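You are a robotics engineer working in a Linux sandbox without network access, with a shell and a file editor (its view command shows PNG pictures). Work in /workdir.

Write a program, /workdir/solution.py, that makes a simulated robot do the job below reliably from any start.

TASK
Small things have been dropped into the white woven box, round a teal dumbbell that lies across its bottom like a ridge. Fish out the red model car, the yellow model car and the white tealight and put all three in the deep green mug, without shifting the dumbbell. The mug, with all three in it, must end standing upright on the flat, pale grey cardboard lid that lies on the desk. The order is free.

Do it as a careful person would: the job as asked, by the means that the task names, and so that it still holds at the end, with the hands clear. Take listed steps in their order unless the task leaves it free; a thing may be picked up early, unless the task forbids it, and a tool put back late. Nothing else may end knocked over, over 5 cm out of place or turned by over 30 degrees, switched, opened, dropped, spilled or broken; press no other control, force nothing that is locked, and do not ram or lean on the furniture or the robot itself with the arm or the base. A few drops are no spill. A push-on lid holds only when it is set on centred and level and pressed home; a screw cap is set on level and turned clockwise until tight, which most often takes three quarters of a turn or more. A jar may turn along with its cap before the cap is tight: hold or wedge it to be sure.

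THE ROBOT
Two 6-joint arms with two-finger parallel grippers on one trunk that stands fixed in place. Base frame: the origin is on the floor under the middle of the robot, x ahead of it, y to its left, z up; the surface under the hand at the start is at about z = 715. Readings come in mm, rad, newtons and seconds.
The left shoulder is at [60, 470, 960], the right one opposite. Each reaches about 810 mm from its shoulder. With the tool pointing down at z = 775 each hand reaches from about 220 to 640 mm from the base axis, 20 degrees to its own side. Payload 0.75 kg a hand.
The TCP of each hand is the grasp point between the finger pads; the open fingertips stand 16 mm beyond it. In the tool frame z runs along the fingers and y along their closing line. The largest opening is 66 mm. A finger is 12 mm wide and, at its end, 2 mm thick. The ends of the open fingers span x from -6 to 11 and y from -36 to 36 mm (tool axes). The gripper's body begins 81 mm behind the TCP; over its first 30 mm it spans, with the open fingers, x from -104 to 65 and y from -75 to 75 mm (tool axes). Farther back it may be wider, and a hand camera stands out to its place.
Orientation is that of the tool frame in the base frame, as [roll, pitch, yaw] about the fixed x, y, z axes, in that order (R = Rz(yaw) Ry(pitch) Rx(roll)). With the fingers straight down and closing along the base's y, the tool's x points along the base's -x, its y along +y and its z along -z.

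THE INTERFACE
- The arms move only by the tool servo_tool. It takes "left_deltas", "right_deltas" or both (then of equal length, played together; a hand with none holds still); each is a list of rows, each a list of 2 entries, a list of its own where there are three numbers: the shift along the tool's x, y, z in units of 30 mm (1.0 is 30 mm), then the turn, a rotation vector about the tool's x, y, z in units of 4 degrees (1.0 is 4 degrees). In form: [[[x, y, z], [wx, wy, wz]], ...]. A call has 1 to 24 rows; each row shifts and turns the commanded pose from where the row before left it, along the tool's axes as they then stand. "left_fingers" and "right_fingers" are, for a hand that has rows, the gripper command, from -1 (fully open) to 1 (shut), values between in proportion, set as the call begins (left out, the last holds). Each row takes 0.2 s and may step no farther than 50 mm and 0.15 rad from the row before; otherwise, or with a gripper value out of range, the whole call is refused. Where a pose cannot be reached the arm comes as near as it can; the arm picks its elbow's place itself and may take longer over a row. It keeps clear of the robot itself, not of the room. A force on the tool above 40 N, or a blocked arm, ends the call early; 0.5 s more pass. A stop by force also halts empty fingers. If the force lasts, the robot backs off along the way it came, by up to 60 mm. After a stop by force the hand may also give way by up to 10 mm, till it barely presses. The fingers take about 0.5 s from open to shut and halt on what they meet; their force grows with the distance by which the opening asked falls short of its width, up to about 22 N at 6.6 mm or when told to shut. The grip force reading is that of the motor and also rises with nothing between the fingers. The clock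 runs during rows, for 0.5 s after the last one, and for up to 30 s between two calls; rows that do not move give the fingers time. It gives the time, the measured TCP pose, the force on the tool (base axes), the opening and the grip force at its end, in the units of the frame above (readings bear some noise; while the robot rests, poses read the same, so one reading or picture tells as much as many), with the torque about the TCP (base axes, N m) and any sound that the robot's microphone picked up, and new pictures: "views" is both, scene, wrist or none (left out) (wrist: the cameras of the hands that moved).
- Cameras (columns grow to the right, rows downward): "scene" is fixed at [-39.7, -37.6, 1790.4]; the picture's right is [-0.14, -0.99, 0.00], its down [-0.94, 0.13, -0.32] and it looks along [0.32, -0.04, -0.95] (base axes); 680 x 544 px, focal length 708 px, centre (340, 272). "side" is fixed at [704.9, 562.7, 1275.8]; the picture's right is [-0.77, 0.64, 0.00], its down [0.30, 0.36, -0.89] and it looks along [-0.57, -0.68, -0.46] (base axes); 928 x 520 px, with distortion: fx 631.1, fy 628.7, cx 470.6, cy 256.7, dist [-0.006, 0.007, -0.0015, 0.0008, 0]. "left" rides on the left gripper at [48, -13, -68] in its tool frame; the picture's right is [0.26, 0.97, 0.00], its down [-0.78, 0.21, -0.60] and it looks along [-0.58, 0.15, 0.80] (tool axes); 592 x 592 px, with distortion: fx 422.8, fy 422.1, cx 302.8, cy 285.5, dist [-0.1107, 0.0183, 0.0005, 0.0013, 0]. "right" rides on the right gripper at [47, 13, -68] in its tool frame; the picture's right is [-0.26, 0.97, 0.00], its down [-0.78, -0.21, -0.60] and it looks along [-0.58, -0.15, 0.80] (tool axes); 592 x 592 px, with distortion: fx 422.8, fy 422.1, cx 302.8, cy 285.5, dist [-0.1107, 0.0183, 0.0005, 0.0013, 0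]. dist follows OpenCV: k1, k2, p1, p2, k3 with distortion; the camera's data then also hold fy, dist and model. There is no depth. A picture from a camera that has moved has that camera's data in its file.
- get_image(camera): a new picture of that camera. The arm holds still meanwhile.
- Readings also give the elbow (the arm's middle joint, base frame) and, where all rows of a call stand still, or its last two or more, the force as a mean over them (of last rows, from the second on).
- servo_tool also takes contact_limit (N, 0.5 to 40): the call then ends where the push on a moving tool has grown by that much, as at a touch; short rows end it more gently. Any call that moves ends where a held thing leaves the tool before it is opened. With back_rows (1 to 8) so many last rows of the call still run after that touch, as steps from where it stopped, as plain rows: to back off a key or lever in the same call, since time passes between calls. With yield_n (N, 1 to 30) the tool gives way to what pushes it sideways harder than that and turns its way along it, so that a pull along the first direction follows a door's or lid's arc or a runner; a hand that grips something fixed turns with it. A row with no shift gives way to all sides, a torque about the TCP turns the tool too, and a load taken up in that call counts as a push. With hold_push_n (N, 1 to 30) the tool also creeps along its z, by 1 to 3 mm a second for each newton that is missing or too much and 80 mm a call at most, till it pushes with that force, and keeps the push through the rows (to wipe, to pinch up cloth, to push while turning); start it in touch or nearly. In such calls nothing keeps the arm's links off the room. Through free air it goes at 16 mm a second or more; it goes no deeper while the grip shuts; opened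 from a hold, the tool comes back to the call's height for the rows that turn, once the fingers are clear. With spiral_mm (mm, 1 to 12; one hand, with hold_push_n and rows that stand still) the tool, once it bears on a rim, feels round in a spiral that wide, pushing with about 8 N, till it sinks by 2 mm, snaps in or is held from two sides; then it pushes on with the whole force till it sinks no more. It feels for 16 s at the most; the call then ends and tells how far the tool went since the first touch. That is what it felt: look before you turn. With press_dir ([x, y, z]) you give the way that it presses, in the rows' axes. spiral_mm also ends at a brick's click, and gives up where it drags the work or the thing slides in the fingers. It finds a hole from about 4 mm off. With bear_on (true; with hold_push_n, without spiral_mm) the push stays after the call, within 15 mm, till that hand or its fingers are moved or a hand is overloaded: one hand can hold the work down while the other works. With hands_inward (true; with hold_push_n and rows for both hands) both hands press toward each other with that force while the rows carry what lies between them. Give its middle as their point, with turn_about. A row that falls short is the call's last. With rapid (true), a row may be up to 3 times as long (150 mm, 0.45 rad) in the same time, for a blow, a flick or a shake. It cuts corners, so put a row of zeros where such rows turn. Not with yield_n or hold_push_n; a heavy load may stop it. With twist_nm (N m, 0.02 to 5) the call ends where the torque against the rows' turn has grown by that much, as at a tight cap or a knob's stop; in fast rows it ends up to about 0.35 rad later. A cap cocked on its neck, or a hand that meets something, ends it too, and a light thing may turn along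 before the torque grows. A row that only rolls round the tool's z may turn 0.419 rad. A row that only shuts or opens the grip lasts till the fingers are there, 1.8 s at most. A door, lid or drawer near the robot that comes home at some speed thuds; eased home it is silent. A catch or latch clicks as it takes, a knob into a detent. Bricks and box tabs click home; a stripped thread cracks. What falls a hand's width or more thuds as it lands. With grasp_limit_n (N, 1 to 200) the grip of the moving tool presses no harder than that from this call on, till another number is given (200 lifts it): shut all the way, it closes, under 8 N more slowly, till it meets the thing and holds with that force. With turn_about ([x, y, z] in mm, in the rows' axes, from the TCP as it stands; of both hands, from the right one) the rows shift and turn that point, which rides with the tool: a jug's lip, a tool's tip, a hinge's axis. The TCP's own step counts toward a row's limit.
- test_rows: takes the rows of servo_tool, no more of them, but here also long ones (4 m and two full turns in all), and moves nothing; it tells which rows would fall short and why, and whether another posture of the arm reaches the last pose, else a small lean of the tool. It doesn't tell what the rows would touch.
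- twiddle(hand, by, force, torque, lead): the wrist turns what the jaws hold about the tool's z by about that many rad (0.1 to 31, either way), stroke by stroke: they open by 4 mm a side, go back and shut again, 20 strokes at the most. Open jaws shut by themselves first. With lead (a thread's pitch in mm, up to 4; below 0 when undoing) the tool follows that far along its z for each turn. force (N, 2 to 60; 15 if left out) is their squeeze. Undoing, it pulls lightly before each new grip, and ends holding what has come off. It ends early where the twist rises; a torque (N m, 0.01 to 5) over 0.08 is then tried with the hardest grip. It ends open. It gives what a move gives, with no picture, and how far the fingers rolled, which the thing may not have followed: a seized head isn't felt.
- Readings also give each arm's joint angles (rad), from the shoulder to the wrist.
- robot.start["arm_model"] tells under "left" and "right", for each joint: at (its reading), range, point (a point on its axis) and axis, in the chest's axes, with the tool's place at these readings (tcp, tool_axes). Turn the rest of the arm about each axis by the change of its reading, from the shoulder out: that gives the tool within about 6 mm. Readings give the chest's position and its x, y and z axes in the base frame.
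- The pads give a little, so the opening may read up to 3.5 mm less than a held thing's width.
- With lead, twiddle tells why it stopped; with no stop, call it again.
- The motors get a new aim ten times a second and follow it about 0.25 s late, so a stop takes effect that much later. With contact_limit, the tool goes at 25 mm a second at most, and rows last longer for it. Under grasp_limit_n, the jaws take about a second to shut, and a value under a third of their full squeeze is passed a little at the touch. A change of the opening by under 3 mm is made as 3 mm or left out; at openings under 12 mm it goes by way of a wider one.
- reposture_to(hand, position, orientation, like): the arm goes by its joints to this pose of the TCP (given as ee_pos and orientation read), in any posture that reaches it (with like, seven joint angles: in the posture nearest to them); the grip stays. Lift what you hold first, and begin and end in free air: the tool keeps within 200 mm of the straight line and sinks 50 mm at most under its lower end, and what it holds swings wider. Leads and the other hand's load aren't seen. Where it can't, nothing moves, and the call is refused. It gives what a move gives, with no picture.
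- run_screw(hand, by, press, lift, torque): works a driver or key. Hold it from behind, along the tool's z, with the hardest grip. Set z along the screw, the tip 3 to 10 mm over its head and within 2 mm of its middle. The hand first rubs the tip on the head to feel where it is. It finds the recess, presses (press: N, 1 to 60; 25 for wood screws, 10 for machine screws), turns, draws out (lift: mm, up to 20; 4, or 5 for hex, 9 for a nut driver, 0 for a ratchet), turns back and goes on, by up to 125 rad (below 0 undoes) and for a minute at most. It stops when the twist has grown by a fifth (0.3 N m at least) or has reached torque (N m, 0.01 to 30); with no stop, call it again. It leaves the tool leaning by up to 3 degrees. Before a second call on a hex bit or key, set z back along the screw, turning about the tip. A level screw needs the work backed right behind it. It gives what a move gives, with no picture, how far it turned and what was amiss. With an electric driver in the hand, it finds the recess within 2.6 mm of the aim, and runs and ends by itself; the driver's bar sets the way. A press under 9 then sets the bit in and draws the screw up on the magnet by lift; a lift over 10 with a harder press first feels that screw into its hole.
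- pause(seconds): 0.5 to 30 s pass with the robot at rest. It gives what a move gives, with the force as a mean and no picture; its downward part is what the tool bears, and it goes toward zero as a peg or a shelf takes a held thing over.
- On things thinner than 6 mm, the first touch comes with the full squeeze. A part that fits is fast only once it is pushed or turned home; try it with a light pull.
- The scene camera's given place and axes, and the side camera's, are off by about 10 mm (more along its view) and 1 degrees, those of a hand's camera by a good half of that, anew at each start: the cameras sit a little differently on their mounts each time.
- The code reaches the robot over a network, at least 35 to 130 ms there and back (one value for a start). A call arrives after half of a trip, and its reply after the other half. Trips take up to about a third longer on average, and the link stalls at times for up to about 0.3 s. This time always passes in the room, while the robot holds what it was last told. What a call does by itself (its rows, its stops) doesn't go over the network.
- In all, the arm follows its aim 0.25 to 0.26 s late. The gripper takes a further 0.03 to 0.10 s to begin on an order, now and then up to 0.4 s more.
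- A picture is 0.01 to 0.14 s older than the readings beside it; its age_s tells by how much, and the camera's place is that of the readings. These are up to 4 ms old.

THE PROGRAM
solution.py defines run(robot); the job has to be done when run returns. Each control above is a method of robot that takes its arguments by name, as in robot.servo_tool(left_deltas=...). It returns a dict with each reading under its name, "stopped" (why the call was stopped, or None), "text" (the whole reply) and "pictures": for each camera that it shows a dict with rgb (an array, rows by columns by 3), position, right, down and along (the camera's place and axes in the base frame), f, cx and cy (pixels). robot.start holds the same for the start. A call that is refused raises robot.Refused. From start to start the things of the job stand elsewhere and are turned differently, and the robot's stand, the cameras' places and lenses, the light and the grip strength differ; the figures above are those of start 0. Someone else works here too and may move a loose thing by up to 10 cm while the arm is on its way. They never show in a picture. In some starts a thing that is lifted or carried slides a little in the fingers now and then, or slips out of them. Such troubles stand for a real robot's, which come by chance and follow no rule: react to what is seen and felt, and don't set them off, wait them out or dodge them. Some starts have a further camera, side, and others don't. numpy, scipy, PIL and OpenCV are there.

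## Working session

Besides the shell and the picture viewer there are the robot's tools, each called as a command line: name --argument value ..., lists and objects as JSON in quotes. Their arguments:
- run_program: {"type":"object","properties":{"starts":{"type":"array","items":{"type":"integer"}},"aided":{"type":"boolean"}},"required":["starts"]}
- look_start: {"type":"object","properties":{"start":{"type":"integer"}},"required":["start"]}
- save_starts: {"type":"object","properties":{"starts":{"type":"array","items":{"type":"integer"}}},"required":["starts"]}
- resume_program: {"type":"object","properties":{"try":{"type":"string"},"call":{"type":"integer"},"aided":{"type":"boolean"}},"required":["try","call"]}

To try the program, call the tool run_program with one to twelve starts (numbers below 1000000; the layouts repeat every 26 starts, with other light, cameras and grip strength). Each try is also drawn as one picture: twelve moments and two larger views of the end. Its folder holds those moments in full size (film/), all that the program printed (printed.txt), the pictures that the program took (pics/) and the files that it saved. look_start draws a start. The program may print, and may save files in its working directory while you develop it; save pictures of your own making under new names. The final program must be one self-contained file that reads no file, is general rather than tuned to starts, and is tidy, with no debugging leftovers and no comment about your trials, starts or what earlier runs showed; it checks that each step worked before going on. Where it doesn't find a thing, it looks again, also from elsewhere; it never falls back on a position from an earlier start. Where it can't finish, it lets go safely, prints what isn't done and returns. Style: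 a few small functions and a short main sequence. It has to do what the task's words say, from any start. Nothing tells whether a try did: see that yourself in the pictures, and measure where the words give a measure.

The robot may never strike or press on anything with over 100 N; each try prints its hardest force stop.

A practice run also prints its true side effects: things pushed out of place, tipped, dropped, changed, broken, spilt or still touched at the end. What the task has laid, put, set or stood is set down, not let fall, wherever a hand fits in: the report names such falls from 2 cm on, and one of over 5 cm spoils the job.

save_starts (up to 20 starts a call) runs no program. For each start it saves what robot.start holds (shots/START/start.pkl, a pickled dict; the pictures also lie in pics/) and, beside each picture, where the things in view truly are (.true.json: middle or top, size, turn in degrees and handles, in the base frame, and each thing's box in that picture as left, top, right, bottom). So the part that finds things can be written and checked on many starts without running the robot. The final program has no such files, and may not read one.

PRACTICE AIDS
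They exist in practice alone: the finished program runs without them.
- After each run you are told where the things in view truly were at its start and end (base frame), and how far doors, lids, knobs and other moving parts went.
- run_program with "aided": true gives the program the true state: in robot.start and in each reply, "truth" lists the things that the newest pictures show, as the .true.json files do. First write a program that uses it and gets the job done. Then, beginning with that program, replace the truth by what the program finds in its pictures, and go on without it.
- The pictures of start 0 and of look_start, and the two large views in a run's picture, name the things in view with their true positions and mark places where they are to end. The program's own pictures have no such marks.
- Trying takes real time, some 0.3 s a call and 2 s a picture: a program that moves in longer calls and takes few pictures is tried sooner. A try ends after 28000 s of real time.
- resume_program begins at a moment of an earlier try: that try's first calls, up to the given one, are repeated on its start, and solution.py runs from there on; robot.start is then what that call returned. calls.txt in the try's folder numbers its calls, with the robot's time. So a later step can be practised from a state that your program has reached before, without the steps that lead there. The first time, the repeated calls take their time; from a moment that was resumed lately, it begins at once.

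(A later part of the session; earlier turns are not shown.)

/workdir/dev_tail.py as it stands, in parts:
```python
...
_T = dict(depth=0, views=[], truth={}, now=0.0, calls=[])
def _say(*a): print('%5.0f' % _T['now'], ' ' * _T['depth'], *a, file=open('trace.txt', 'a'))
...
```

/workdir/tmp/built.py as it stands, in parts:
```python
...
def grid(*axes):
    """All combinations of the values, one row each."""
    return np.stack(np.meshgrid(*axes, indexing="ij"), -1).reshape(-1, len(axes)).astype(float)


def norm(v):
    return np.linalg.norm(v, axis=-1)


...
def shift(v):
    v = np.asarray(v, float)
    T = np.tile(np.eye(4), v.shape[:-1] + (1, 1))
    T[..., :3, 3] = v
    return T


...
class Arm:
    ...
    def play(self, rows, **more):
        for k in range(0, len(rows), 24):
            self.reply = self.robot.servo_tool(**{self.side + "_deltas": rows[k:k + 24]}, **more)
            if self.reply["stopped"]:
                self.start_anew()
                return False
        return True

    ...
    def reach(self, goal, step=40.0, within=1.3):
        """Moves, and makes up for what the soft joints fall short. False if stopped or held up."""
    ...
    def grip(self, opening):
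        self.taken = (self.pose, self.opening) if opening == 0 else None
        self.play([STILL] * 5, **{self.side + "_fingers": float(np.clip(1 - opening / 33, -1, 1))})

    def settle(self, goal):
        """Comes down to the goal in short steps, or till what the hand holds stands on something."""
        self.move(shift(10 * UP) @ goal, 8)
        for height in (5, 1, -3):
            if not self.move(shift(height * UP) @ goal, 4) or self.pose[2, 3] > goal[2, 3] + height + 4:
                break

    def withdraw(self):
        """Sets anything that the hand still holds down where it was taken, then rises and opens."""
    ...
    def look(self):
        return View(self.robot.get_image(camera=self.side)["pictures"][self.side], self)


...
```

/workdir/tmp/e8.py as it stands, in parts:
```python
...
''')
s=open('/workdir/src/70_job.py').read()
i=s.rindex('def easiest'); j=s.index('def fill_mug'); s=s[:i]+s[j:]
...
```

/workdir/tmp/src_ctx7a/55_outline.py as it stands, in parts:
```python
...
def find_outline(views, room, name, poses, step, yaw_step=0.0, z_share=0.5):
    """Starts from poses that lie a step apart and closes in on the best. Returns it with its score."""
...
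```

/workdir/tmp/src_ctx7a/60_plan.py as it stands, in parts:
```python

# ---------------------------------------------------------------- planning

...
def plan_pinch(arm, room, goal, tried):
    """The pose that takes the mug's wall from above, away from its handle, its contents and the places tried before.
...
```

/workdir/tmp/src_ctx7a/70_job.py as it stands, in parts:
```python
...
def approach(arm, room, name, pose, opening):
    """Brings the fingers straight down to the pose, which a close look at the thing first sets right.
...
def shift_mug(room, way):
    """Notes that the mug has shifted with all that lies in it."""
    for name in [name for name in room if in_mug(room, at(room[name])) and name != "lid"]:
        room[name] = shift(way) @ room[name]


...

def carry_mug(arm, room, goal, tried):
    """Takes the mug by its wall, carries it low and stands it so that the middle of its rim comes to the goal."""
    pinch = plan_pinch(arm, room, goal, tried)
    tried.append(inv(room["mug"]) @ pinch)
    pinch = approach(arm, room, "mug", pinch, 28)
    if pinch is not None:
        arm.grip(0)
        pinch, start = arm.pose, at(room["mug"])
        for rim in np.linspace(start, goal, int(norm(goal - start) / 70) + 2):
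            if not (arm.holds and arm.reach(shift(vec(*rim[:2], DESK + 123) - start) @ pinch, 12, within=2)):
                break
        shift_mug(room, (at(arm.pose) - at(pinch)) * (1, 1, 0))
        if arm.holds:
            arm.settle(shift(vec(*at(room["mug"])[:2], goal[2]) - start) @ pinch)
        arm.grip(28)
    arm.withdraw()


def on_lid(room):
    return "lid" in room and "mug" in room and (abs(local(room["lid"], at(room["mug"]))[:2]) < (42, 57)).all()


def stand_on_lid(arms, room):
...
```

View /workdir/tmp/o.png

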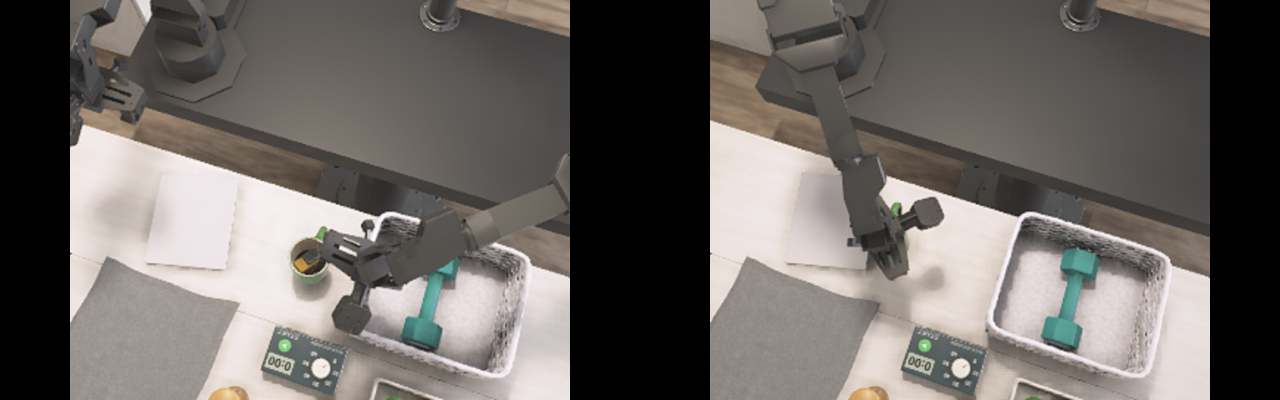

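resume_program --try "029_start730031" --call 217 --aided true

```text
start 730031: the program ran to its end; ended at 358 s after 2 calls; force stops 0; side effects: mug is still touched; picture: runs/030_start730031/film.png
truly, at the start (base frame, mm): model car middle [380.0, 230.0, 738.0], turned -90.0 degrees; mug middle [369.0, -99.0, 762.0], turned 173.0 degrees; model car middle [340.0, 70.0, 738.0], turned -90.0 degrees; tealight middle [420.0, 70.0, 731.0], turned -90.0 degrees; box lid middle [374.0, -371.0, 721.0], turned 103.0 degrees; dumbbell middle [380.0, 150.0, 756.0], turned 0.0 degrees; woven box middle [380.0, 150.0, 782.0], turned -90.0 degrees; model car rear wheels middle [340.0, 89.0, 729.0], turned to -0.0 degrees (shut 0.0, open 360.0); model car front wheels middle [340.0, 51.0, 729.0], turned to -0.0 degrees (shut 0.0, open 360.0); model car front wheels middle [380.0, 211.0, 729.0], turned to -0.0 degrees (shut 0.0, open 360.0); model car rear wheels middle [380.0, 249.0, 729.0], turned to -0.0 degrees (shut 0.0, open 360.0); timer dial middle [574.0, -16.0, 759.0], turned to 0.0 degrees (shut 0.0, open 270.0); massage ball middle [610.0, 140.0, 752.0], turned -90.0 degrees; massage ball middle [610.0, 220.0, 752.0], turned -90.0 degrees; ball tray middle [610.0, 180.0, 730.0], turned -90.0 degrees; stretch timer middle [570.0, -50.0, 733.0], turned -90.0 degrees
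truly, at the end (base frame, mm): model car middle [387.0, -168.0, 777.0], turned -25.0 degrees; mug middle [371.0, -167.0, 764.0], turned -177.0 degrees; model car middle [388.0, -166.0, 754.0], turned -180.0 degrees; tealight middle [405.0, -164.0, 734.0], turned -147.0 degrees; box lid middle [374.0, -371.0, 721.0], turned 103.0 degrees; dumbbell middle [380.0, 150.0, 756.0], turned 0.0 degrees; model car front wheels middle [406.0, -175.0, 772.0], turned to -5.0 degrees (shut 0.0, open 360.0); model car rear wheels middle [373.0, -159.0, 765.0], turned to -147.8 degrees (shut 0.0, open 360.0); model car rear wheels middle [409.0, -165.0, 751.0], turned to 19.2 degrees (shut 0.0, open 360.0); model car front wheels middle [373.0, -165.0, 739.0], turned to 31.6 degrees (shut 0.0, open 360.0); start key middle [557.0, -95.0, 751.0], slid to -0.0 (shut 0.0, open 2.0); stretch timer middle [570.0, -50.0, 733.0], turned -90.0 degrees; timer dial middle [574.0, -16.0, 759.0], turned to 0.0 degrees (shut 0.0, open 270.0); hourglass middle [685.0, -155.0, 777.0], turned -90.0 degrees; woven box middle [380.0, 150.0, 782.0], turned -90.0 degrees; massage ball middle [610.0, 140.0, 752.0], turned -90.0 degrees
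truly, parts that move: model car rear wheels turns from 0 (shut) to 360 (open) degrees: -0 at the start, -0 to -0 on the way, 0 at the end; model car front wheels turns from 0 (shut) to 360 (open) degrees: -0 at the start, -0 to -0 on the way, 0 at the end; model car front wheels turns from 0 (shut) to 360 (open) degrees: -0 at the start, -0 to -0 on the way, 0 at the end; model car rear wheels turns from 0 (shut) to 360 (open) degrees: -0 at the start, -0 to -0 on the way, 0 at the end; timer dial turns from 0 (shut) to 270 (open) degrees: 0 at the start, 0 to 0 on the way, 0 at the end; model car rear wheels turns from 0 (shut) to 360 (open) degrees: -0 at the start, -2 to -0 on the way, -2 at the end; start key slides from 0 (shut) to 2 (open) mm: -0 at the start, -0 to -0 on the way, -0 at the end; model car front wheels turns from 0 (shut) to 360 (open) degrees: -0 at the start, -4.6 to -0 on the way, -4.6 at the end
[412.7, -141.6, 825.6] [-3.128, 0.087, -0.862] 3.5 [-14.0, -12.4, -0.1] None
[('mug', [371.0, -167.0, 764.0], -177.0, 3), ('box lid', [374.0, -371.0, 721.0], 103.0, 0)]
```

```bash
cd /workdir && cat > solution.py <<'E'
import numpy as np
from scipy.spatial.transform import Rotation
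def run(robot):
    S = {"r": robot.start}
    def tell(tag):
        s = S["r"]
        robot.get_image(camera="right")
        r = robot.get_image(camera="scene")
        print(tag, s["right_ee_pos"], s["right_gripper_width"], s["right_grasp_force"], s["right_wrist_force"], s.get("stopped"), [(t["centre"], t["tilt"]) for t in r["truth"] if t["name"] == "mug"])
    def step(d, n=3):
        R = Rotation.from_euler("xyz", S["r"]["right_orientation"]).as_matrix()
        S["r"] = robot.servo_tool(right_deltas=[[(np.array(d) @ R / 30 / n).tolist(), [0, 0, 0]]] * n)
        tell(d)
    tell("start")
    step([0, 0, 20]); step([0, 0, 20]); step([0, 0, 0]); step([0, -60, 0], 6); step([0, -40, 0], 6)
E
```

```text
(no output)
```

resume_program --try "029_start730031" --call 212 --aided true

```text
start 730031: the program ran to its end; ended at 361 s after 17 calls; force stops 0; side effects: mug is still touched; picture: runs/031_start730031/film.png
truly, at the start (base frame, mm): model car middle [380.0, 230.0, 738.0], turned -90.0 degrees; mug middle [369.0, -99.0, 762.0], turned 173.0 degrees; model car middle [340.0, 70.0, 738.0], turned -90.0 degrees; tealight middle [420.0, 70.0, 731.0], turned -90.0 degrees; box lid middle [374.0, -371.0, 721.0], turned 103.0 degrees; dumbbell middle [380.0, 150.0, 756.0], turned 0.0 degrees; woven box middle [380.0, 150.0, 782.0], turned -90.0 degrees; model car rear wheels middle [340.0, 89.0, 729.0], turned to -0.0 degrees (shut 0.0, open 360.0); model car front wheels middle [340.0, 51.0, 729.0], turned to -0.0 degrees (shut 0.0, open 360.0); model car front wheels middle [380.0, 211.0, 729.0], turned to -0.0 degrees (shut 0.0, open 360.0); model car rear wheels middle [380.0, 249.0, 729.0], turned to -0.0 degrees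 (shut 0.0, open 360.0); timer dial middle [574.0, -16.0, 759.0], turned to 0.0 degrees (shut 0.0, open 270.0); massage ball middle [610.0, 140.0, 752.0], turned -90.0 degrees; massage ball middle [610.0, 220.0, 752.0], turned -90.0 degrees; ball tray middle [610.0, 180.0, 730.0], turned -90.0 degrees; stretch timer middle [570.0, -50.0, 733.0], turned -90.0 degrees
truly, at the end (base frame, mm): model car middle [384.0, -210.0, 783.0], turned -25.0 degrees; mug middle [368.0, -211.0, 768.0], turned -179.0 degrees; model car middle [385.0, -211.0, 758.0], turned 178.0 degrees; tealight middle [402.0, -213.0, 737.0], turned -150.0 degrees; box lid middle [374.0, -371.0, 721.0], turned 103.0 degrees; dumbbell middle [380.0, 150.0, 756.0], turned 0.0 degrees; model car front wheels middle [403.0, -219.0, 779.0], turned to -4.7 degrees (shut 0.0, open 360.0); model car rear wheels middle [370.0, -203.0, 769.0], turned to -119.0 degrees (shut 0.0, open 360.0); model car rear wheels middle [406.0, -212.0, 757.0], turned to 18.5 degrees (shut 0.0, open 360.0); model car front wheels middle [371.0, -211.0, 742.0], turned to 30.9 degrees (shut 0.0, open 360.0); start key middle [557.0, -95.0, 751.0], slid to -0.0 (shut 0.0, open 2.0); stretch timer middle [570.0, -50.0, 733.0], turned -90.0 degrees; timer dial middle [574.0, -16.0, 759.0], turned to 0.0 degrees (shut 0.0, open 270.0); hourglass middle [685.0, -155.0, 777.0], turned -90.0 degrees; face cloth middle [661.0, -371.0, 718.0], its own corners [[506.0, -213.0, 718.0], [503.0, -515.0, 718.0], [807.0, -523.0, 718.0], [809.0, -221.0, 718.0]], 100% lying open; woven box middle [380.0, 150.0, 782.0], turned -90.0 degrees
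truly, parts that move: model car rear wheels turns from 0 (shut) to 360 (open) degrees: -0 at the start, -0 to -0 on the way, 0 at the end; model car front wheels turns from 0 (shut) to 360 (open) degrees: -0 at the start, -0 to -0 on the way, 0 at the end; model car front wheels turns from 0 (shut) to 360 (open) degrees: -0 at the start, -0 to -0 on the way, 0 at the end; model car rear wheels turns from 0 (shut) to 360 (open) degrees: -0 at the start, -0 to -0 on the way, 0 at the end; timer dial turns from 0 (shut) to 270 (open) degrees: 0 at the start, 0 to 0 on the way, 0 at the end; model car rear wheels turns from 0 (shut) to 360 (open) degrees: -0 at the start, -2 to -0 on the way, -2 at the end; start key slides from 0 (shut) to 2 (open) mm: -0 at the start, -0 to -0 on the way, -0 at the end; model car front wheels turns from 0 (shut) to 360 (open) degrees: -0 at the start, -4.6 to -0 on the way, -4.6 at the end
start [415.4, -74.6, 799.7] 4.6 24.1 [2.6, 3.8, 9.2] None [([373.0, -101.0, 763.0], 0)]
[0, 0, 20] [411.4, -78.8, 799.7] 4.6 23.8 [-2.4, -2.4, -6.5] None [([368.0, -105.0, 763.0], 1)]
[0, 0, 20] [407.0, -82.9, 804.8] 4.6 23.9 [-0.3, 1.0, -13.5] None [([364.0, -111.0, 770.0], 2)]
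[0, 0, 0] [407.2, -82.6, 805.7] 4.6 24.0 [1.1, 1.8, -13.4] None [([364.0, -110.0, 770.0], 2)]
[0, -60, 0] [411.6, -138.4, 816.3] 5.8 21.3 [15.1, 14.4, -10.1] None [([371.0, -171.0, 770.0], 5)]
[0, -40, 0] [409.3, -179.1, 813.5] 4.1 24.1 [16.7, 14.0, -10.3] None [([368.0, -211.0, 768.0], 5)]
```

```bash
cd /workdir && python - <<'E'
import re
p='src/70_job.py'; s=open(p).read()
a=s.index('def carry_mug('); b=s.index('def on_lid(')
s=s[:a]+'''def carry_mug(arm, room, goal, tried):
    """Takes the mug by its wall and carries it low, in short legs, till the middle of its rim is over the goal or
    it has slid far down in the fingers. Then stands it there."""
    pinch = plan_pinch(arm, room, goal, tried)
    tried.append(inv(room["mug"]) @ pinch)
    pinch = approach(arm, room, "mug", pinch, 28)
    if pinch is not None:
        arm.grip(0)
        pinch, start, slid = arm.pose, at(room["mug"]), 0.0
        for rim in np.linspace(start, goal, int(norm(goal - start) / 40) + 2):
            hand = shift(vec(*rim[:2], DESK + 130 + slid) - start) @ pinch
            if not (arm.holds and slid < 14 and arm.reach(hand, 12, within=3)):
                break
            slid = sag(arm.look(), room, arm.pose @ inv(pinch) @ room["mug"])
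        shift_mug(room, (at(arm.pose) - at(pinch)) * (1, 1, 0))
        if arm.holds:
            arm.settle(shift(vec(*at(room["mug"])[:2], DESK + 95 + 13 * on_lid(room) + slid) - start) @ pinch)
        arm.grip(28)
    arm.withdraw()


'''+s[b:]
open(p,'w').write(s)
p='src/55_outline.py'; s=open(p).read()
a=s.index('# ---------------------------------------------------------------- planning') if '--- planning' in s else len(s)
s=s[:a].rstrip('\n')+'''


def sag(view, room, mug):
    """By how much the held mug hangs lower than this pose, having slid in the fingers."""
    poses = shift(grid((-3, 0, 3), (-3, 0, 3), np.arange(-27, 1, 3))) @ mug
    found, score = find_outline([view], room, "mug", poses, 3)
    return mug[2, 3] - found[2, 3] if score > 0.25 else 0.0


'''+s[a:]
open(p,'w').write(s)
E
tail -5 src/55_outline.py; head -4 src/60_plan.py; cat build.sh
cat > tmp/mugonly.py <<'E'

# ---- mug only
_sag = sag
def sag(view, room, mug):
    r = _sag(view, room, mug)
    found, score = _fo([view], room, "mug", shift(grid((-3, 0, 3), (-3, 0, 3), np.arange(-27, 1, 3))) @ mug, 3)
    t = [t for t in _T['truth'].get('mug', [])]
    true = mug[2, 3] - (t[0]['centre'][2] + 47.5) if t else np.nan
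    _say('SAG %.1f true %.1f score %.2f tilt %s y %.0f w %.1f bottom %.0f' % (r, true, score, t and t[0]['tilt'], mug[1, 3], view.opening, t[0]['centre'][2] - 762 if t else -99))
    _T['legs'] = _T.get('legs', 0) + 1
    if _T['legs'] in SLIDE_AT:
        arm = view.arm
        arm.play([STILL] * 1, right_fingers=1.0, grasp_limit_n=SLIDE_N); arm.play([STILL] * 2, right_fingers=1.0, grasp_limit_n=200)
    return r
import types as _ty
_fo = find_outline.__closure__ and [c.cell_contents for c in find_outline.__closure__ if isinstance(c.cell_contents, _ty.FunctionType)][0]
SLIDE_AT, SLIDE_N = (), 3
E
./build.sh dev && cat tmp/mugonly.py >> solution.py && python -c "import solution"
```

```text
    poses = shift(grid((-3, 0, 3), (-3, 0, 3), np.arange(-27, 1, 3))) @ mug
    found, score = find_outline([view], room, "mug", poses, 3)
    return mug[2, 3] - found[2, 3] if score > 0.25 else 0.0




# ---------------------------------------------------------------- planning

#!/bin/bash
cd /workdir; cat src/[0-9]*.py > solution.py
if [ "$1" = dev ]; then cat dev_tail.py >> solution.py; fi
python -c "import solution" && wc -l solution.py
1491 solution.py
```

run_program --starts '[730031,10024,10027,10030]' --aided true

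```text
start 730031: the program ran to its end; ended at 394 s after 249 calls; force stops 0; side effects: none; picture: runs/032_start730031/film.png
truly, at the start (base frame, mm): model car middle [380.0, 230.0, 738.0], turned -90.0 degrees; mug middle [369.0, -99.0, 762.0], turned 173.0 degrees; model car middle [340.0, 70.0, 738.0], turned -90.0 degrees; tealight middle [420.0, 70.0, 731.0], turned -90.0 degrees; box lid middle [374.0, -371.0, 721.0], turned 103.0 degrees; dumbbell middle [380.0, 150.0, 756.0], turned 0.0 degrees; woven box middle [380.0, 150.0, 782.0], turned -90.0 degrees; model car rear wheels middle [340.0, 89.0, 729.0], turned to -0.0 degrees (shut 0.0, open 360.0); model car front wheels middle [340.0, 51.0, 729.0], turned to -0.0 degrees (shut 0.0, open 360.0); model car front wheels middle [380.0, 211.0, 729.0], turned to -0.0 degrees (shut 0.0, open 360.0); model car rear wheels middle [380.0, 249.0, 729.0], turned to -0.0 degrees (shut 0.0, open 360.0); timer dial middle [574.0, -16.0, 759.0], turned to 0.0 degrees (shut 0.0, open 270.0); massage ball middle [610.0, 140.0, 752.0], turned -90.0 degrees; massage ball middle [610.0, 220.0, 752.0], turned -90.0 degrees; ball tray middle [610.0, 180.0, 730.0], turned -90.0 degrees; stretch timer middle [570.0, -50.0, 733.0], turned -90.0 degrees
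truly, at the end (base frame, mm): model car middle [377.0, -365.0, 788.0], turned -30.0 degrees; mug middle [358.0, -365.0, 775.0], turned 173.0 degrees; model car middle [377.0, -367.0, 764.0], turned 122.0 degrees; tealight middle [365.0, -371.0, 743.0], turned -103.0 degrees; box lid middle [374.0, -371.0, 721.0], turned 103.0 degrees; dumbbell middle [380.0, 150.0, 756.0], turned 0.0 degrees; model car rear wheels middle [359.0, -357.0, 779.0], turned to 6.4 degrees (shut 0.0, open 360.0); model car front wheels middle [392.0, -377.0, 779.0], turned to 38.7 degrees (shut 0.0, open 360.0); model car rear wheels middle [385.0, -384.0, 754.0], turned to -6.4 degrees (shut 0.0, open 360.0); model car front wheels middle [365.0, -352.0, 756.0], turned to 59.3 degrees (shut 0.0, open 360.0); woven box middle [380.0, 150.0, 782.0], turned -90.0 degrees; left pedal middle [670.0, -638.0, 896.0], turned to -0.0 degrees (shut 0.0, open 360.0)
truly, parts that move: model car rear wheels turns from 0 (shut) to 360 (open) degrees: -0 at the start, -0 to -0 on the way, 0 at the end; model car front wheels turns from 0 (shut) to 360 (open) degrees: -0 at the start, -0 to -0 on the way, 0 at the end; model car front wheels turns from 0 (shut) to 360 (open) degrees: -0 at the start, -0 to -0 on the way, 0 at the end; model car rear wheels turns from 0 (shut) to 360 (open) degrees: -0 at the start, -0 to -0 on the way, 0 at the end; timer dial turns from 0 (shut) to 270 (open) degrees: 0 at the start, 0 to 0 on the way, 0 at the end; model car rear wheels turns from 0 (shut) to 360 (open) degrees: -0 at the start, -0 to 3.3 on the way, 3.3 at the end; start key slides from 0 (shut) to 2 (open) mm: -0 at the start, -0 to -0 on the way, -0 at the end; model car front wheels turns from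 0 (shut) to 360 (open) degrees: -0 at the start, -0 to 51.9 on the way, 51.9 at the end

start 10024: the program ran to its end; ended at 401 s after 239 calls; force stops 0; side effects: none; picture: runs/032_start10024/film.png
truly, at the start (base frame, mm): model car middle [380.0, 280.0, 738.0], turned -90.0 degrees; mug middle [318.0, -16.0, 762.0], turned -175.0 degrees; model car middle [340.0, 120.0, 738.0], turned -90.0 degrees; tealight middle [420.0, 120.0, 731.0], turned -90.0 degrees; box lid middle [331.0, -236.0, 721.0], turned -5.0 degrees; dumbbell middle [380.0, 200.0, 756.0], turned 0.0 degrees; woven box middle [380.0, 200.0, 782.0], turned -90.0 degrees; model car rear wheels middle [340.0, 139.0, 729.0], turned to -0.0 degrees (shut 0.0, open 360.0); model car front wheels middle [340.0, 101.0, 729.0], turned to -0.0 degrees (shut 0.0, open 360.0); start key middle [557.0, -45.0, 751.0], slid to -0.0 (shut 0.0, open 2.0); model car front wheels middle [380.0, 261.0, 729.0], turned to -0.0 degrees (shut 0.0, open 360.0); model car rear wheels middle [380.0, 299.0, 729.0], turned to -0.0 degrees (shut 0.0, open 360.0); timer dial middle [575.0, 34.0, 759.0], turned to 0.0 degrees (shut 0.0, open 270.0); stretch timer middle [570.0, 0.0, 733.0], turned -90.0 degrees; hourglass middle [685.0, -105.0, 777.0], turned -90.0 degrees; massage ball middle [610.0, 190.0, 752.0], turned -90.0 degrees
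truly, at the end (base frame, mm): model car middle [331.0, -235.0, 789.0], turned -2.0 degrees; mug middle [314.0, -237.0, 775.0], turned -175.0 degrees; model car middle [331.0, -235.0, 764.0], turned 160.0 degrees; tealight middle [344.0, -244.0, 743.0], turned -99.0 degrees; box lid middle [331.0, -236.0, 721.0], turned -5.0 degrees; dumbbell middle [380.0, 200.0, 756.0], turned 0.0 degrees; model car front wheels middle [351.0, -236.0, 785.0], turned to -6.1 degrees (shut 0.0, open 360.0); model car rear wheels middle [315.0, -235.0, 775.0], turned to -70.8 degrees (shut 0.0, open 360.0); model car rear wheels middle [350.0, -242.0, 761.0], turned to 6.2 degrees (shut 0.0, open 360.0); model car front wheels middle [316.0, -230.0, 750.0], turned to 149.0 degrees (shut 0.0, open 360.0); woven box middle [380.0, 200.0, 782.0], turned -90.0 degrees; left pedal middle [670.0, -588.0, 896.0], turned to -0.0 degrees (shut 0.0, open 360.0); dumbbell middle [640.0, 400.0, 741.0], turned 5.0 degrees; massage ball middle [610.0, 270.0, 752.0], turned -90.0 degrees
truly, parts that move: model car rear wheels turns from 0 (shut) to 360 (open) degrees: -0 at the start, -0 to -0 on the way, -0 at the end; model car front wheels turns from 0 (shut) to 360 (open) degrees: -0 at the start, -0 to -0 on the way, -0 at the end; start key slides from 0 (shut) to 2 (open) mm: -0 at the start, -0 to -0 on the way, -0 at the end; model car front wheels turns from 0 (shut) to 360 (open) degrees: -0 at the start, -0 to 0.1 on the way, 0.1 at the end; model car rear wheels turns from 0 (shut) to 360 (open) degrees: -0 at the start, -0 to 0.1 on the way, 0.1 at the end; timer dial turns from 0 (shut) to 270 (open) degrees: 0 at the start, 0 to 0 on the way, 0 at the end; model car front wheels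 turns from 0 (shut) to 360 (open) degrees: -0 at the start, -0 to 149 on the way, 149 at the end; left pedal turns from 0 (shut) to 360 (open) degrees: -0 at the start, -0 to -0 on the way, -0 at the end

start 10027: the program ran to its end; ended at 379 s after 233 calls; force stops 0; side effects: none; picture: runs/032_start10027/film.png
truly, at the start (base frame, mm): model car middle [330.0, 180.0, 738.0], turned -90.0 degrees; mug middle [331.0, -155.0, 762.0], turned 0.0 degrees; model car middle [290.0, 20.0, 738.0], turned -90.0 degrees; tealight middle [370.0, 20.0, 731.0], turned -90.0 degrees; box lid middle [317.0, -377.0, 721.0], turned 141.0 degrees; dumbbell middle [330.0, 100.0, 756.0], turned 0.0 degrees; woven box middle [330.0, 100.0, 782.0], turned -90.0 degrees; model car rear wheels middle [290.0, 39.0, 729.0], turned to -0.0 degrees (shut 0.0, open 360.0); model car front wheels middle [290.0, 1.0, 729.0], turned to -0.0 degrees (shut 0.0, open 360.0); model car front wheels middle [330.0, 161.0, 729.0], turned to -0.0 degrees (shut 0.0, open 360.0); model car rear wheels middle [330.0, 199.0, 729.0], turned to -0.0 degrees (shut 0.0, open 360.0); face cloth middle [611.0, -421.0, 718.0], its own corners [[456.0, -263.0, 718.0], [453.0, -565.0, 718.0], [757.0, -573.0, 718.0], [759.0, -271.0, 718.0]], 100% lying open; hourglass middle [635.0, -205.0, 777.0], turned -90.0 degrees; left pedal middle [620.0, -688.0, 896.0], turned to -0.0 degrees (shut 0.0, open 360.0); start key middle [507.0, -145.0, 751.0], slid to -0.0 (shut 0.0, open 2.0); timer dial middle [524.0, -66.0, 759.0], turned to 0.0 degrees (shut 0.0, open 270.0)
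truly, at the end (base frame, mm): model car middle [316.0, -372.0, 788.0], turned -81.0 degrees; mug middle [334.0, -373.0, 775.0], turned -3.0 degrees; model car middle [317.0, -372.0, 765.0], turned 177.0 degrees; tealight middle [315.0, -366.0, 743.0], turned 114.0 degrees; box lid middle [317.0, -377.0, 721.0], turned 141.0 degrees; dumbbell middle [330.0, 100.0, 756.0], turned 0.0 degrees; model car front wheels middle [319.0, -390.0, 779.0], turned to -39.4 degrees (shut 0.0, open 360.0); model car rear wheels middle [313.0, -353.0, 780.0], turned to -47.3 degrees (shut 0.0, open 360.0); model car front wheels middle [298.0, -370.0, 756.0], turned to 108.2 degrees (shut 0.0, open 360.0); model car rear wheels middle [336.0, -372.0, 755.0], turned to -8.8 degrees (shut 0.0, open 360.0); dumbbell middle [580.0, 400.0, 741.0], turned -6.0 degrees; left pedal middle [620.0, -688.0, 896.0], turned to -0.0 degrees (shut 0.0, open 360.0); face cloth middle [611.0, -421.0, 718.0], its own corners [[456.0, -263.0, 718.0], [453.0, -565.0, 718.0], [757.0, -573.0, 718.0], [759.0, -271.0, 718.0]], 100% lying open; dumbbell middle [590.0, 300.0, 741.0], turned 5.0 degrees; woven box middle [330.0, 100.0, 782.0], turned -90.0 degrees
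truly, parts that move: model car rear wheels turns from 0 (shut) to 360 (open) degrees: -0 at the start, -0 to -0 on the way, 0 at the end; model car front wheels turns from 0 (shut) to 360 (open) degrees: -0 at the start, -0 to -0 on the way, 0 at the end; model car front wheels turns from 0 (shut) to 360 (open) degrees: -0 at the start, -0 to -0 on the way, 0 at the end; model car rear wheels turns from 0 (shut) to 360 (open) degrees: -0 at the start, -0 to -0 on the way, 0 at the end; left pedal turns from 0 (shut) to 360 (open) degrees: -0 at the start, -0 to -0 on the way, -0 at the end; start key slides from 0 (shut) to 2 (open) mm: -0 at the start, -0 to -0 on the way, -0 at the end; timer dial turns from 0 (shut) to 270 (open) degrees: 0 at the start, 0 to 0 on the way, 0 at the end; model car rear wheels turns from 0 (shut) to 360 (open) degrees: -0 at the start, -8.8 to -0 on the way, -8.8 at the end

start 10030: the program ran to its end; ended at 495 s after 319 calls; force stops 0; side effects: none; picture: runs/032_start10030/film.png
truly, at the start (base frame, mm): model car middle [430.0, 230.0, 738.0], turned -90.0 degrees; mug middle [468.0, -75.0, 762.0], turned -13.0 degrees; model car middle [390.0, 70.0, 738.0], turned -90.0 degrees; tealight middle [470.0, 70.0, 731.0], turned -90.0 degrees; box lid middle [423.0, -358.0, 721.0], turned 91.0 degrees; dumbbell middle [430.0, 150.0, 756.0], turned 0.0 degrees; woven box middle [430.0, 150.0, 782.0], turned -90.0 degrees; model car rear wheels middle [390.0, 89.0, 729.0], turned to -0.0 degrees (shut 0.0, open 360.0); model car front wheels middle [390.0, 51.0, 729.0], turned to -0.0 degrees (shut 0.0, open 360.0); model car front wheels middle [430.0, 211.0, 729.0], turned to -0.0 degrees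 (shut 0.0, open 360.0); model car rear wheels middle [430.0, 249.0, 729.0], turned to -0.0 degrees (shut 0.0, open 360.0); timer dial middle [625.0, -15.0, 759.0], turned to 0.0 degrees (shut 0.0, open 270.0); start key middle [607.0, -95.0, 751.0], slid to -0.0 (shut 0.0, open 2.0); massage ball middle [660.0, 140.0, 752.0], turned -90.0 degrees; stretch timer middle [620.0, -50.0, 733.0], turned -90.0 degrees; massage ball middle [660.0, 220.0, 752.0], turned -90.0 degrees
truly, at the end (base frame, mm): model car middle [421.0, -356.0, 812.0], turned 38.0 degrees; mug middle [433.0, -365.0, 775.0], turned -16.0 degrees; model car middle [413.0, -357.0, 766.0], turned -151.0 degrees; tealight middle [406.0, -364.0, 743.0], turned -95.0 degrees; box lid middle [423.0, -358.0, 721.0], turned 91.0 degrees; dumbbell middle [430.0, 150.0, 756.0], turned 0.0 degrees; model car front wheels middle [437.0, -345.0, 821.0], turned to 82.2 degrees (shut 0.0, open 360.0); model car rear wheels middle [418.0, -360.0, 791.0], turned to -105.4 degrees (shut 0.0, open 360.0); model car front wheels middle [400.0, -374.0, 768.0], turned to -52.5 degrees (shut 0.0, open 360.0); model car rear wheels middle [433.0, -356.0, 765.0], turned to 5.2 degrees (shut 0.0, open 360.0); woven box middle [430.0, 150.0, 782.0], turned -90.0 degrees
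truly, parts that move: model car rear wheels turns from 0 (shut) to 360 (open) degrees: -0 at the start, -0 to -0 on the way, -0 at the end; model car front wheels turns from 0 (shut) to 360 (open) degrees: -0 at the start, -0 to -0 on the way, -0 at the end; model car front wheels turns from 0 (shut) to 360 (open) degrees: -0 at the start, -0 to -0 on the way, 0 at the end; model car rear wheels turns from 0 (shut) to 360 (open) degrees: -0 at the start, -0 to -0 on the way, 0 at the end; timer dial turns from 0 (shut) to 270 (open) degrees: 0 at the start, 0 to 0 on the way, 0 at the end; start key slides from 0 (shut) to 2 (open) mm: -0 at the start, -0 to -0 on the way, -0 at the end; model car rear wheels turns from 0 (shut) to 360 (open) degrees: -0 at the start, -74.3 to -0 on the way, -74.3 at the end; model car front wheels turns from 0 (shut) to 360 (open) degrees: -0 at the start, -0 to -0 on the way, -0 at the end
```

```bash
cd /workdir && ls src runs | tail -40 && cat build.sh && grep -h "SAG\|STOP\|carry_mug" runs/032_start*/trace.txt | head -80
```

```text
023_start10017
023_start10018
023_start10019
023_start10020
023_start10022
023_start10024
024_start10024
025_start10024
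026_start10024
027_start10024
028_start10024
029_start10025
029_start10026
029_start10027
029_start10028
029_start10029
029_start10030
029_start520031
029_start520047
029_start730031
029_start730034
029_start911117
029_start911124
030_start730031
031_start730031
032_start10024
032_start10027
032_start10030
032_start730031

src:
10_head.py
15_shapes.py
20_arm.py
30_view.py
40_calib.py
50_find.py
55_outline.py
60_plan.py
70_job.py
#!/bin/bash
cd /workdir; cat src/[0-9]*.py > solution.py
if [ "$1" = dev ]; then cat dev_tail.py >> solution.py; fi
python -c "import solution" && wc -l solution.py
  122    !! STOP stopped in row 4 (left hand): the held thing left the tool; the commanded pose is now the measured one call 61
  351   > carry_mug R  [ 334.8 -233.3  823. ] ()
  366    SAG 1.5 true 0.7 score 0.51 tilt 1 y -12 w 4.9 bottom 37
  368    SAG 10.3 true 1.4 score 0.49 tilt 1 y -46 w 4.9 bottom 37
  369    SAG 10.7 true 1.0 score 0.54 tilt 1 y -87 w 4.9 bottom 46
  371    SAG 11.5 true 1.8 score 0.51 tilt 1 y -122 w 4.9 bottom 46
  372    SAG 11.6 true 1.4 score 0.52 tilt 1 y -159 w 4.9 bottom 47
  374    SAG 5.1 true 1.7 score 0.51 tilt 1 y -197 w 4.9 bottom 45
  376    SAG 13.1 true 1.9 score 0.55 tilt 1 y -232 w 4.9 bottom 39
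  385   < carry_mug -> None 2s TRUE [ 332.9 -235.3  823. ] y-175 t0
  324   > carry_mug R  [ 314.8 -376.   823. ] ()
  343    SAG 10.8 true -1.7 score 0.56 tilt 2 y -154 w 4.8 bottom 37
  345    SAG 7.3 true -0.7 score 0.57 tilt 2 y -190 w 5.0 bottom 50
  346    SAG 11.1 true -0.7 score 0.59 tilt 2 y -228 w 5.0 bottom 45
  348    SAG 10.4 true -0.3 score 0.59 tilt 2 y -263 w 5.0 bottom 48
  350    SAG 6.1 true -0.9 score 0.57 tilt 2 y -303 w 5.0 bottom 46
  351    SAG 8.4 true -0.7 score 0.57 tilt 2 y -338 w 5.0 bottom 44
  353    SAG 8.5 true -0.6 score 0.58 tilt 2 y -375 w 5.0 bottom 45
  364   < carry_mug -> None 2s TRUE [ 315. -372.  823.] y-3 t0
  394   > carry_mug R  [ 416.6 -363.9  823. ] ()
  418    SAG 20.8 true -0.2 score 0.60 tilt 2 y -79 w 5.1 bottom 36
  426   < carry_mug -> None 1s TRUE [449.4 -78.  810. ] y-12 t0
  441   > carry_mug R  [ 417.  -363.5  823. ] (<[ 14.8 -37.6 -10.2] y18 l5,2>)
  456    SAG 9.6 true 3.2 score 0.60 tilt 2 y -87 w 5.1 bottom 34
  458    SAG 6.1 true 4.5 score 0.59 tilt 3 y -126 w 5.1 bottom 41
  460    SAG 6.0 true 3.7 score 0.59 tilt 3 y -165 w 5.1 bottom 39
  461    SAG 6.6 true 3.7 score 0.58 tilt 3 y -206 w 5.1 bottom 39
  463    SAG 6.7 true 4.0 score 0.56 tilt 2 y -243 w 5.1 bottom 40
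  464    SAG 9.5 true 4.3 score 0.59 tilt 2 y -286 w 5.1 bottom 39
  466    SAG 6.6 true 4.3 score 0.58 tilt 3 y -323 w 5.1 bottom 40
  468    SAG 5.9 true 4.1 score 0.59 tilt 3 y -363 w 5.1 bottom 38
  476   < carry_mug -> None 2s TRUE [ 414.7 -359.8  823. ] y-16 t0
  294   > carry_mug R  [ 370.8 -372.1  823. ] ()
  311    SAG 17.0 true -0.3 score 0.59 tilt 0 y -103 w 4.6 bottom 36
  321   < carry_mug -> None 1s TRUE [ 385.9 -105.   810. ] y174 t0
  337   > carry_mug R  [ 371.2 -371.7  823. ] (<[  6.5  36.  -10.1] y165 l-1,0>)
  358    SAG 10.1 true -0.7 score 0.59 tilt 1 y -106 w 4.9 bottom 37
  360    SAG 9.9 true 0.5 score 0.60 tilt 1 y -143 w 4.9 bottom 46
  361    SAG 10.1 true 0.7 score 0.59 tilt 2 y -183 w 4.9 bottom 46
  363    SAG 9.8 true -0.3 score 0.62 tilt 1 y -220 w 4.9 bottom 46
  364    SAG 9.8 true -0.4 score 0.61 tilt 2 y -257 w 4.9 bottom 47
  366    SAG 9.7 true 0.1 score 0.62 tilt 2 y -293 w 4.9 bottom 45
  368    SAG 9.5 true 0.4 score 0.60 tilt 1 y -334 w 4.9 bottom 46
  370    SAG 9.6 true -0.2 score 0.60 tilt 2 y -373 w 4.9 bottom 46
  378   < carry_mug -> None 2s TRUE [ 376.9 -367.3  823. ] y173 t0
```

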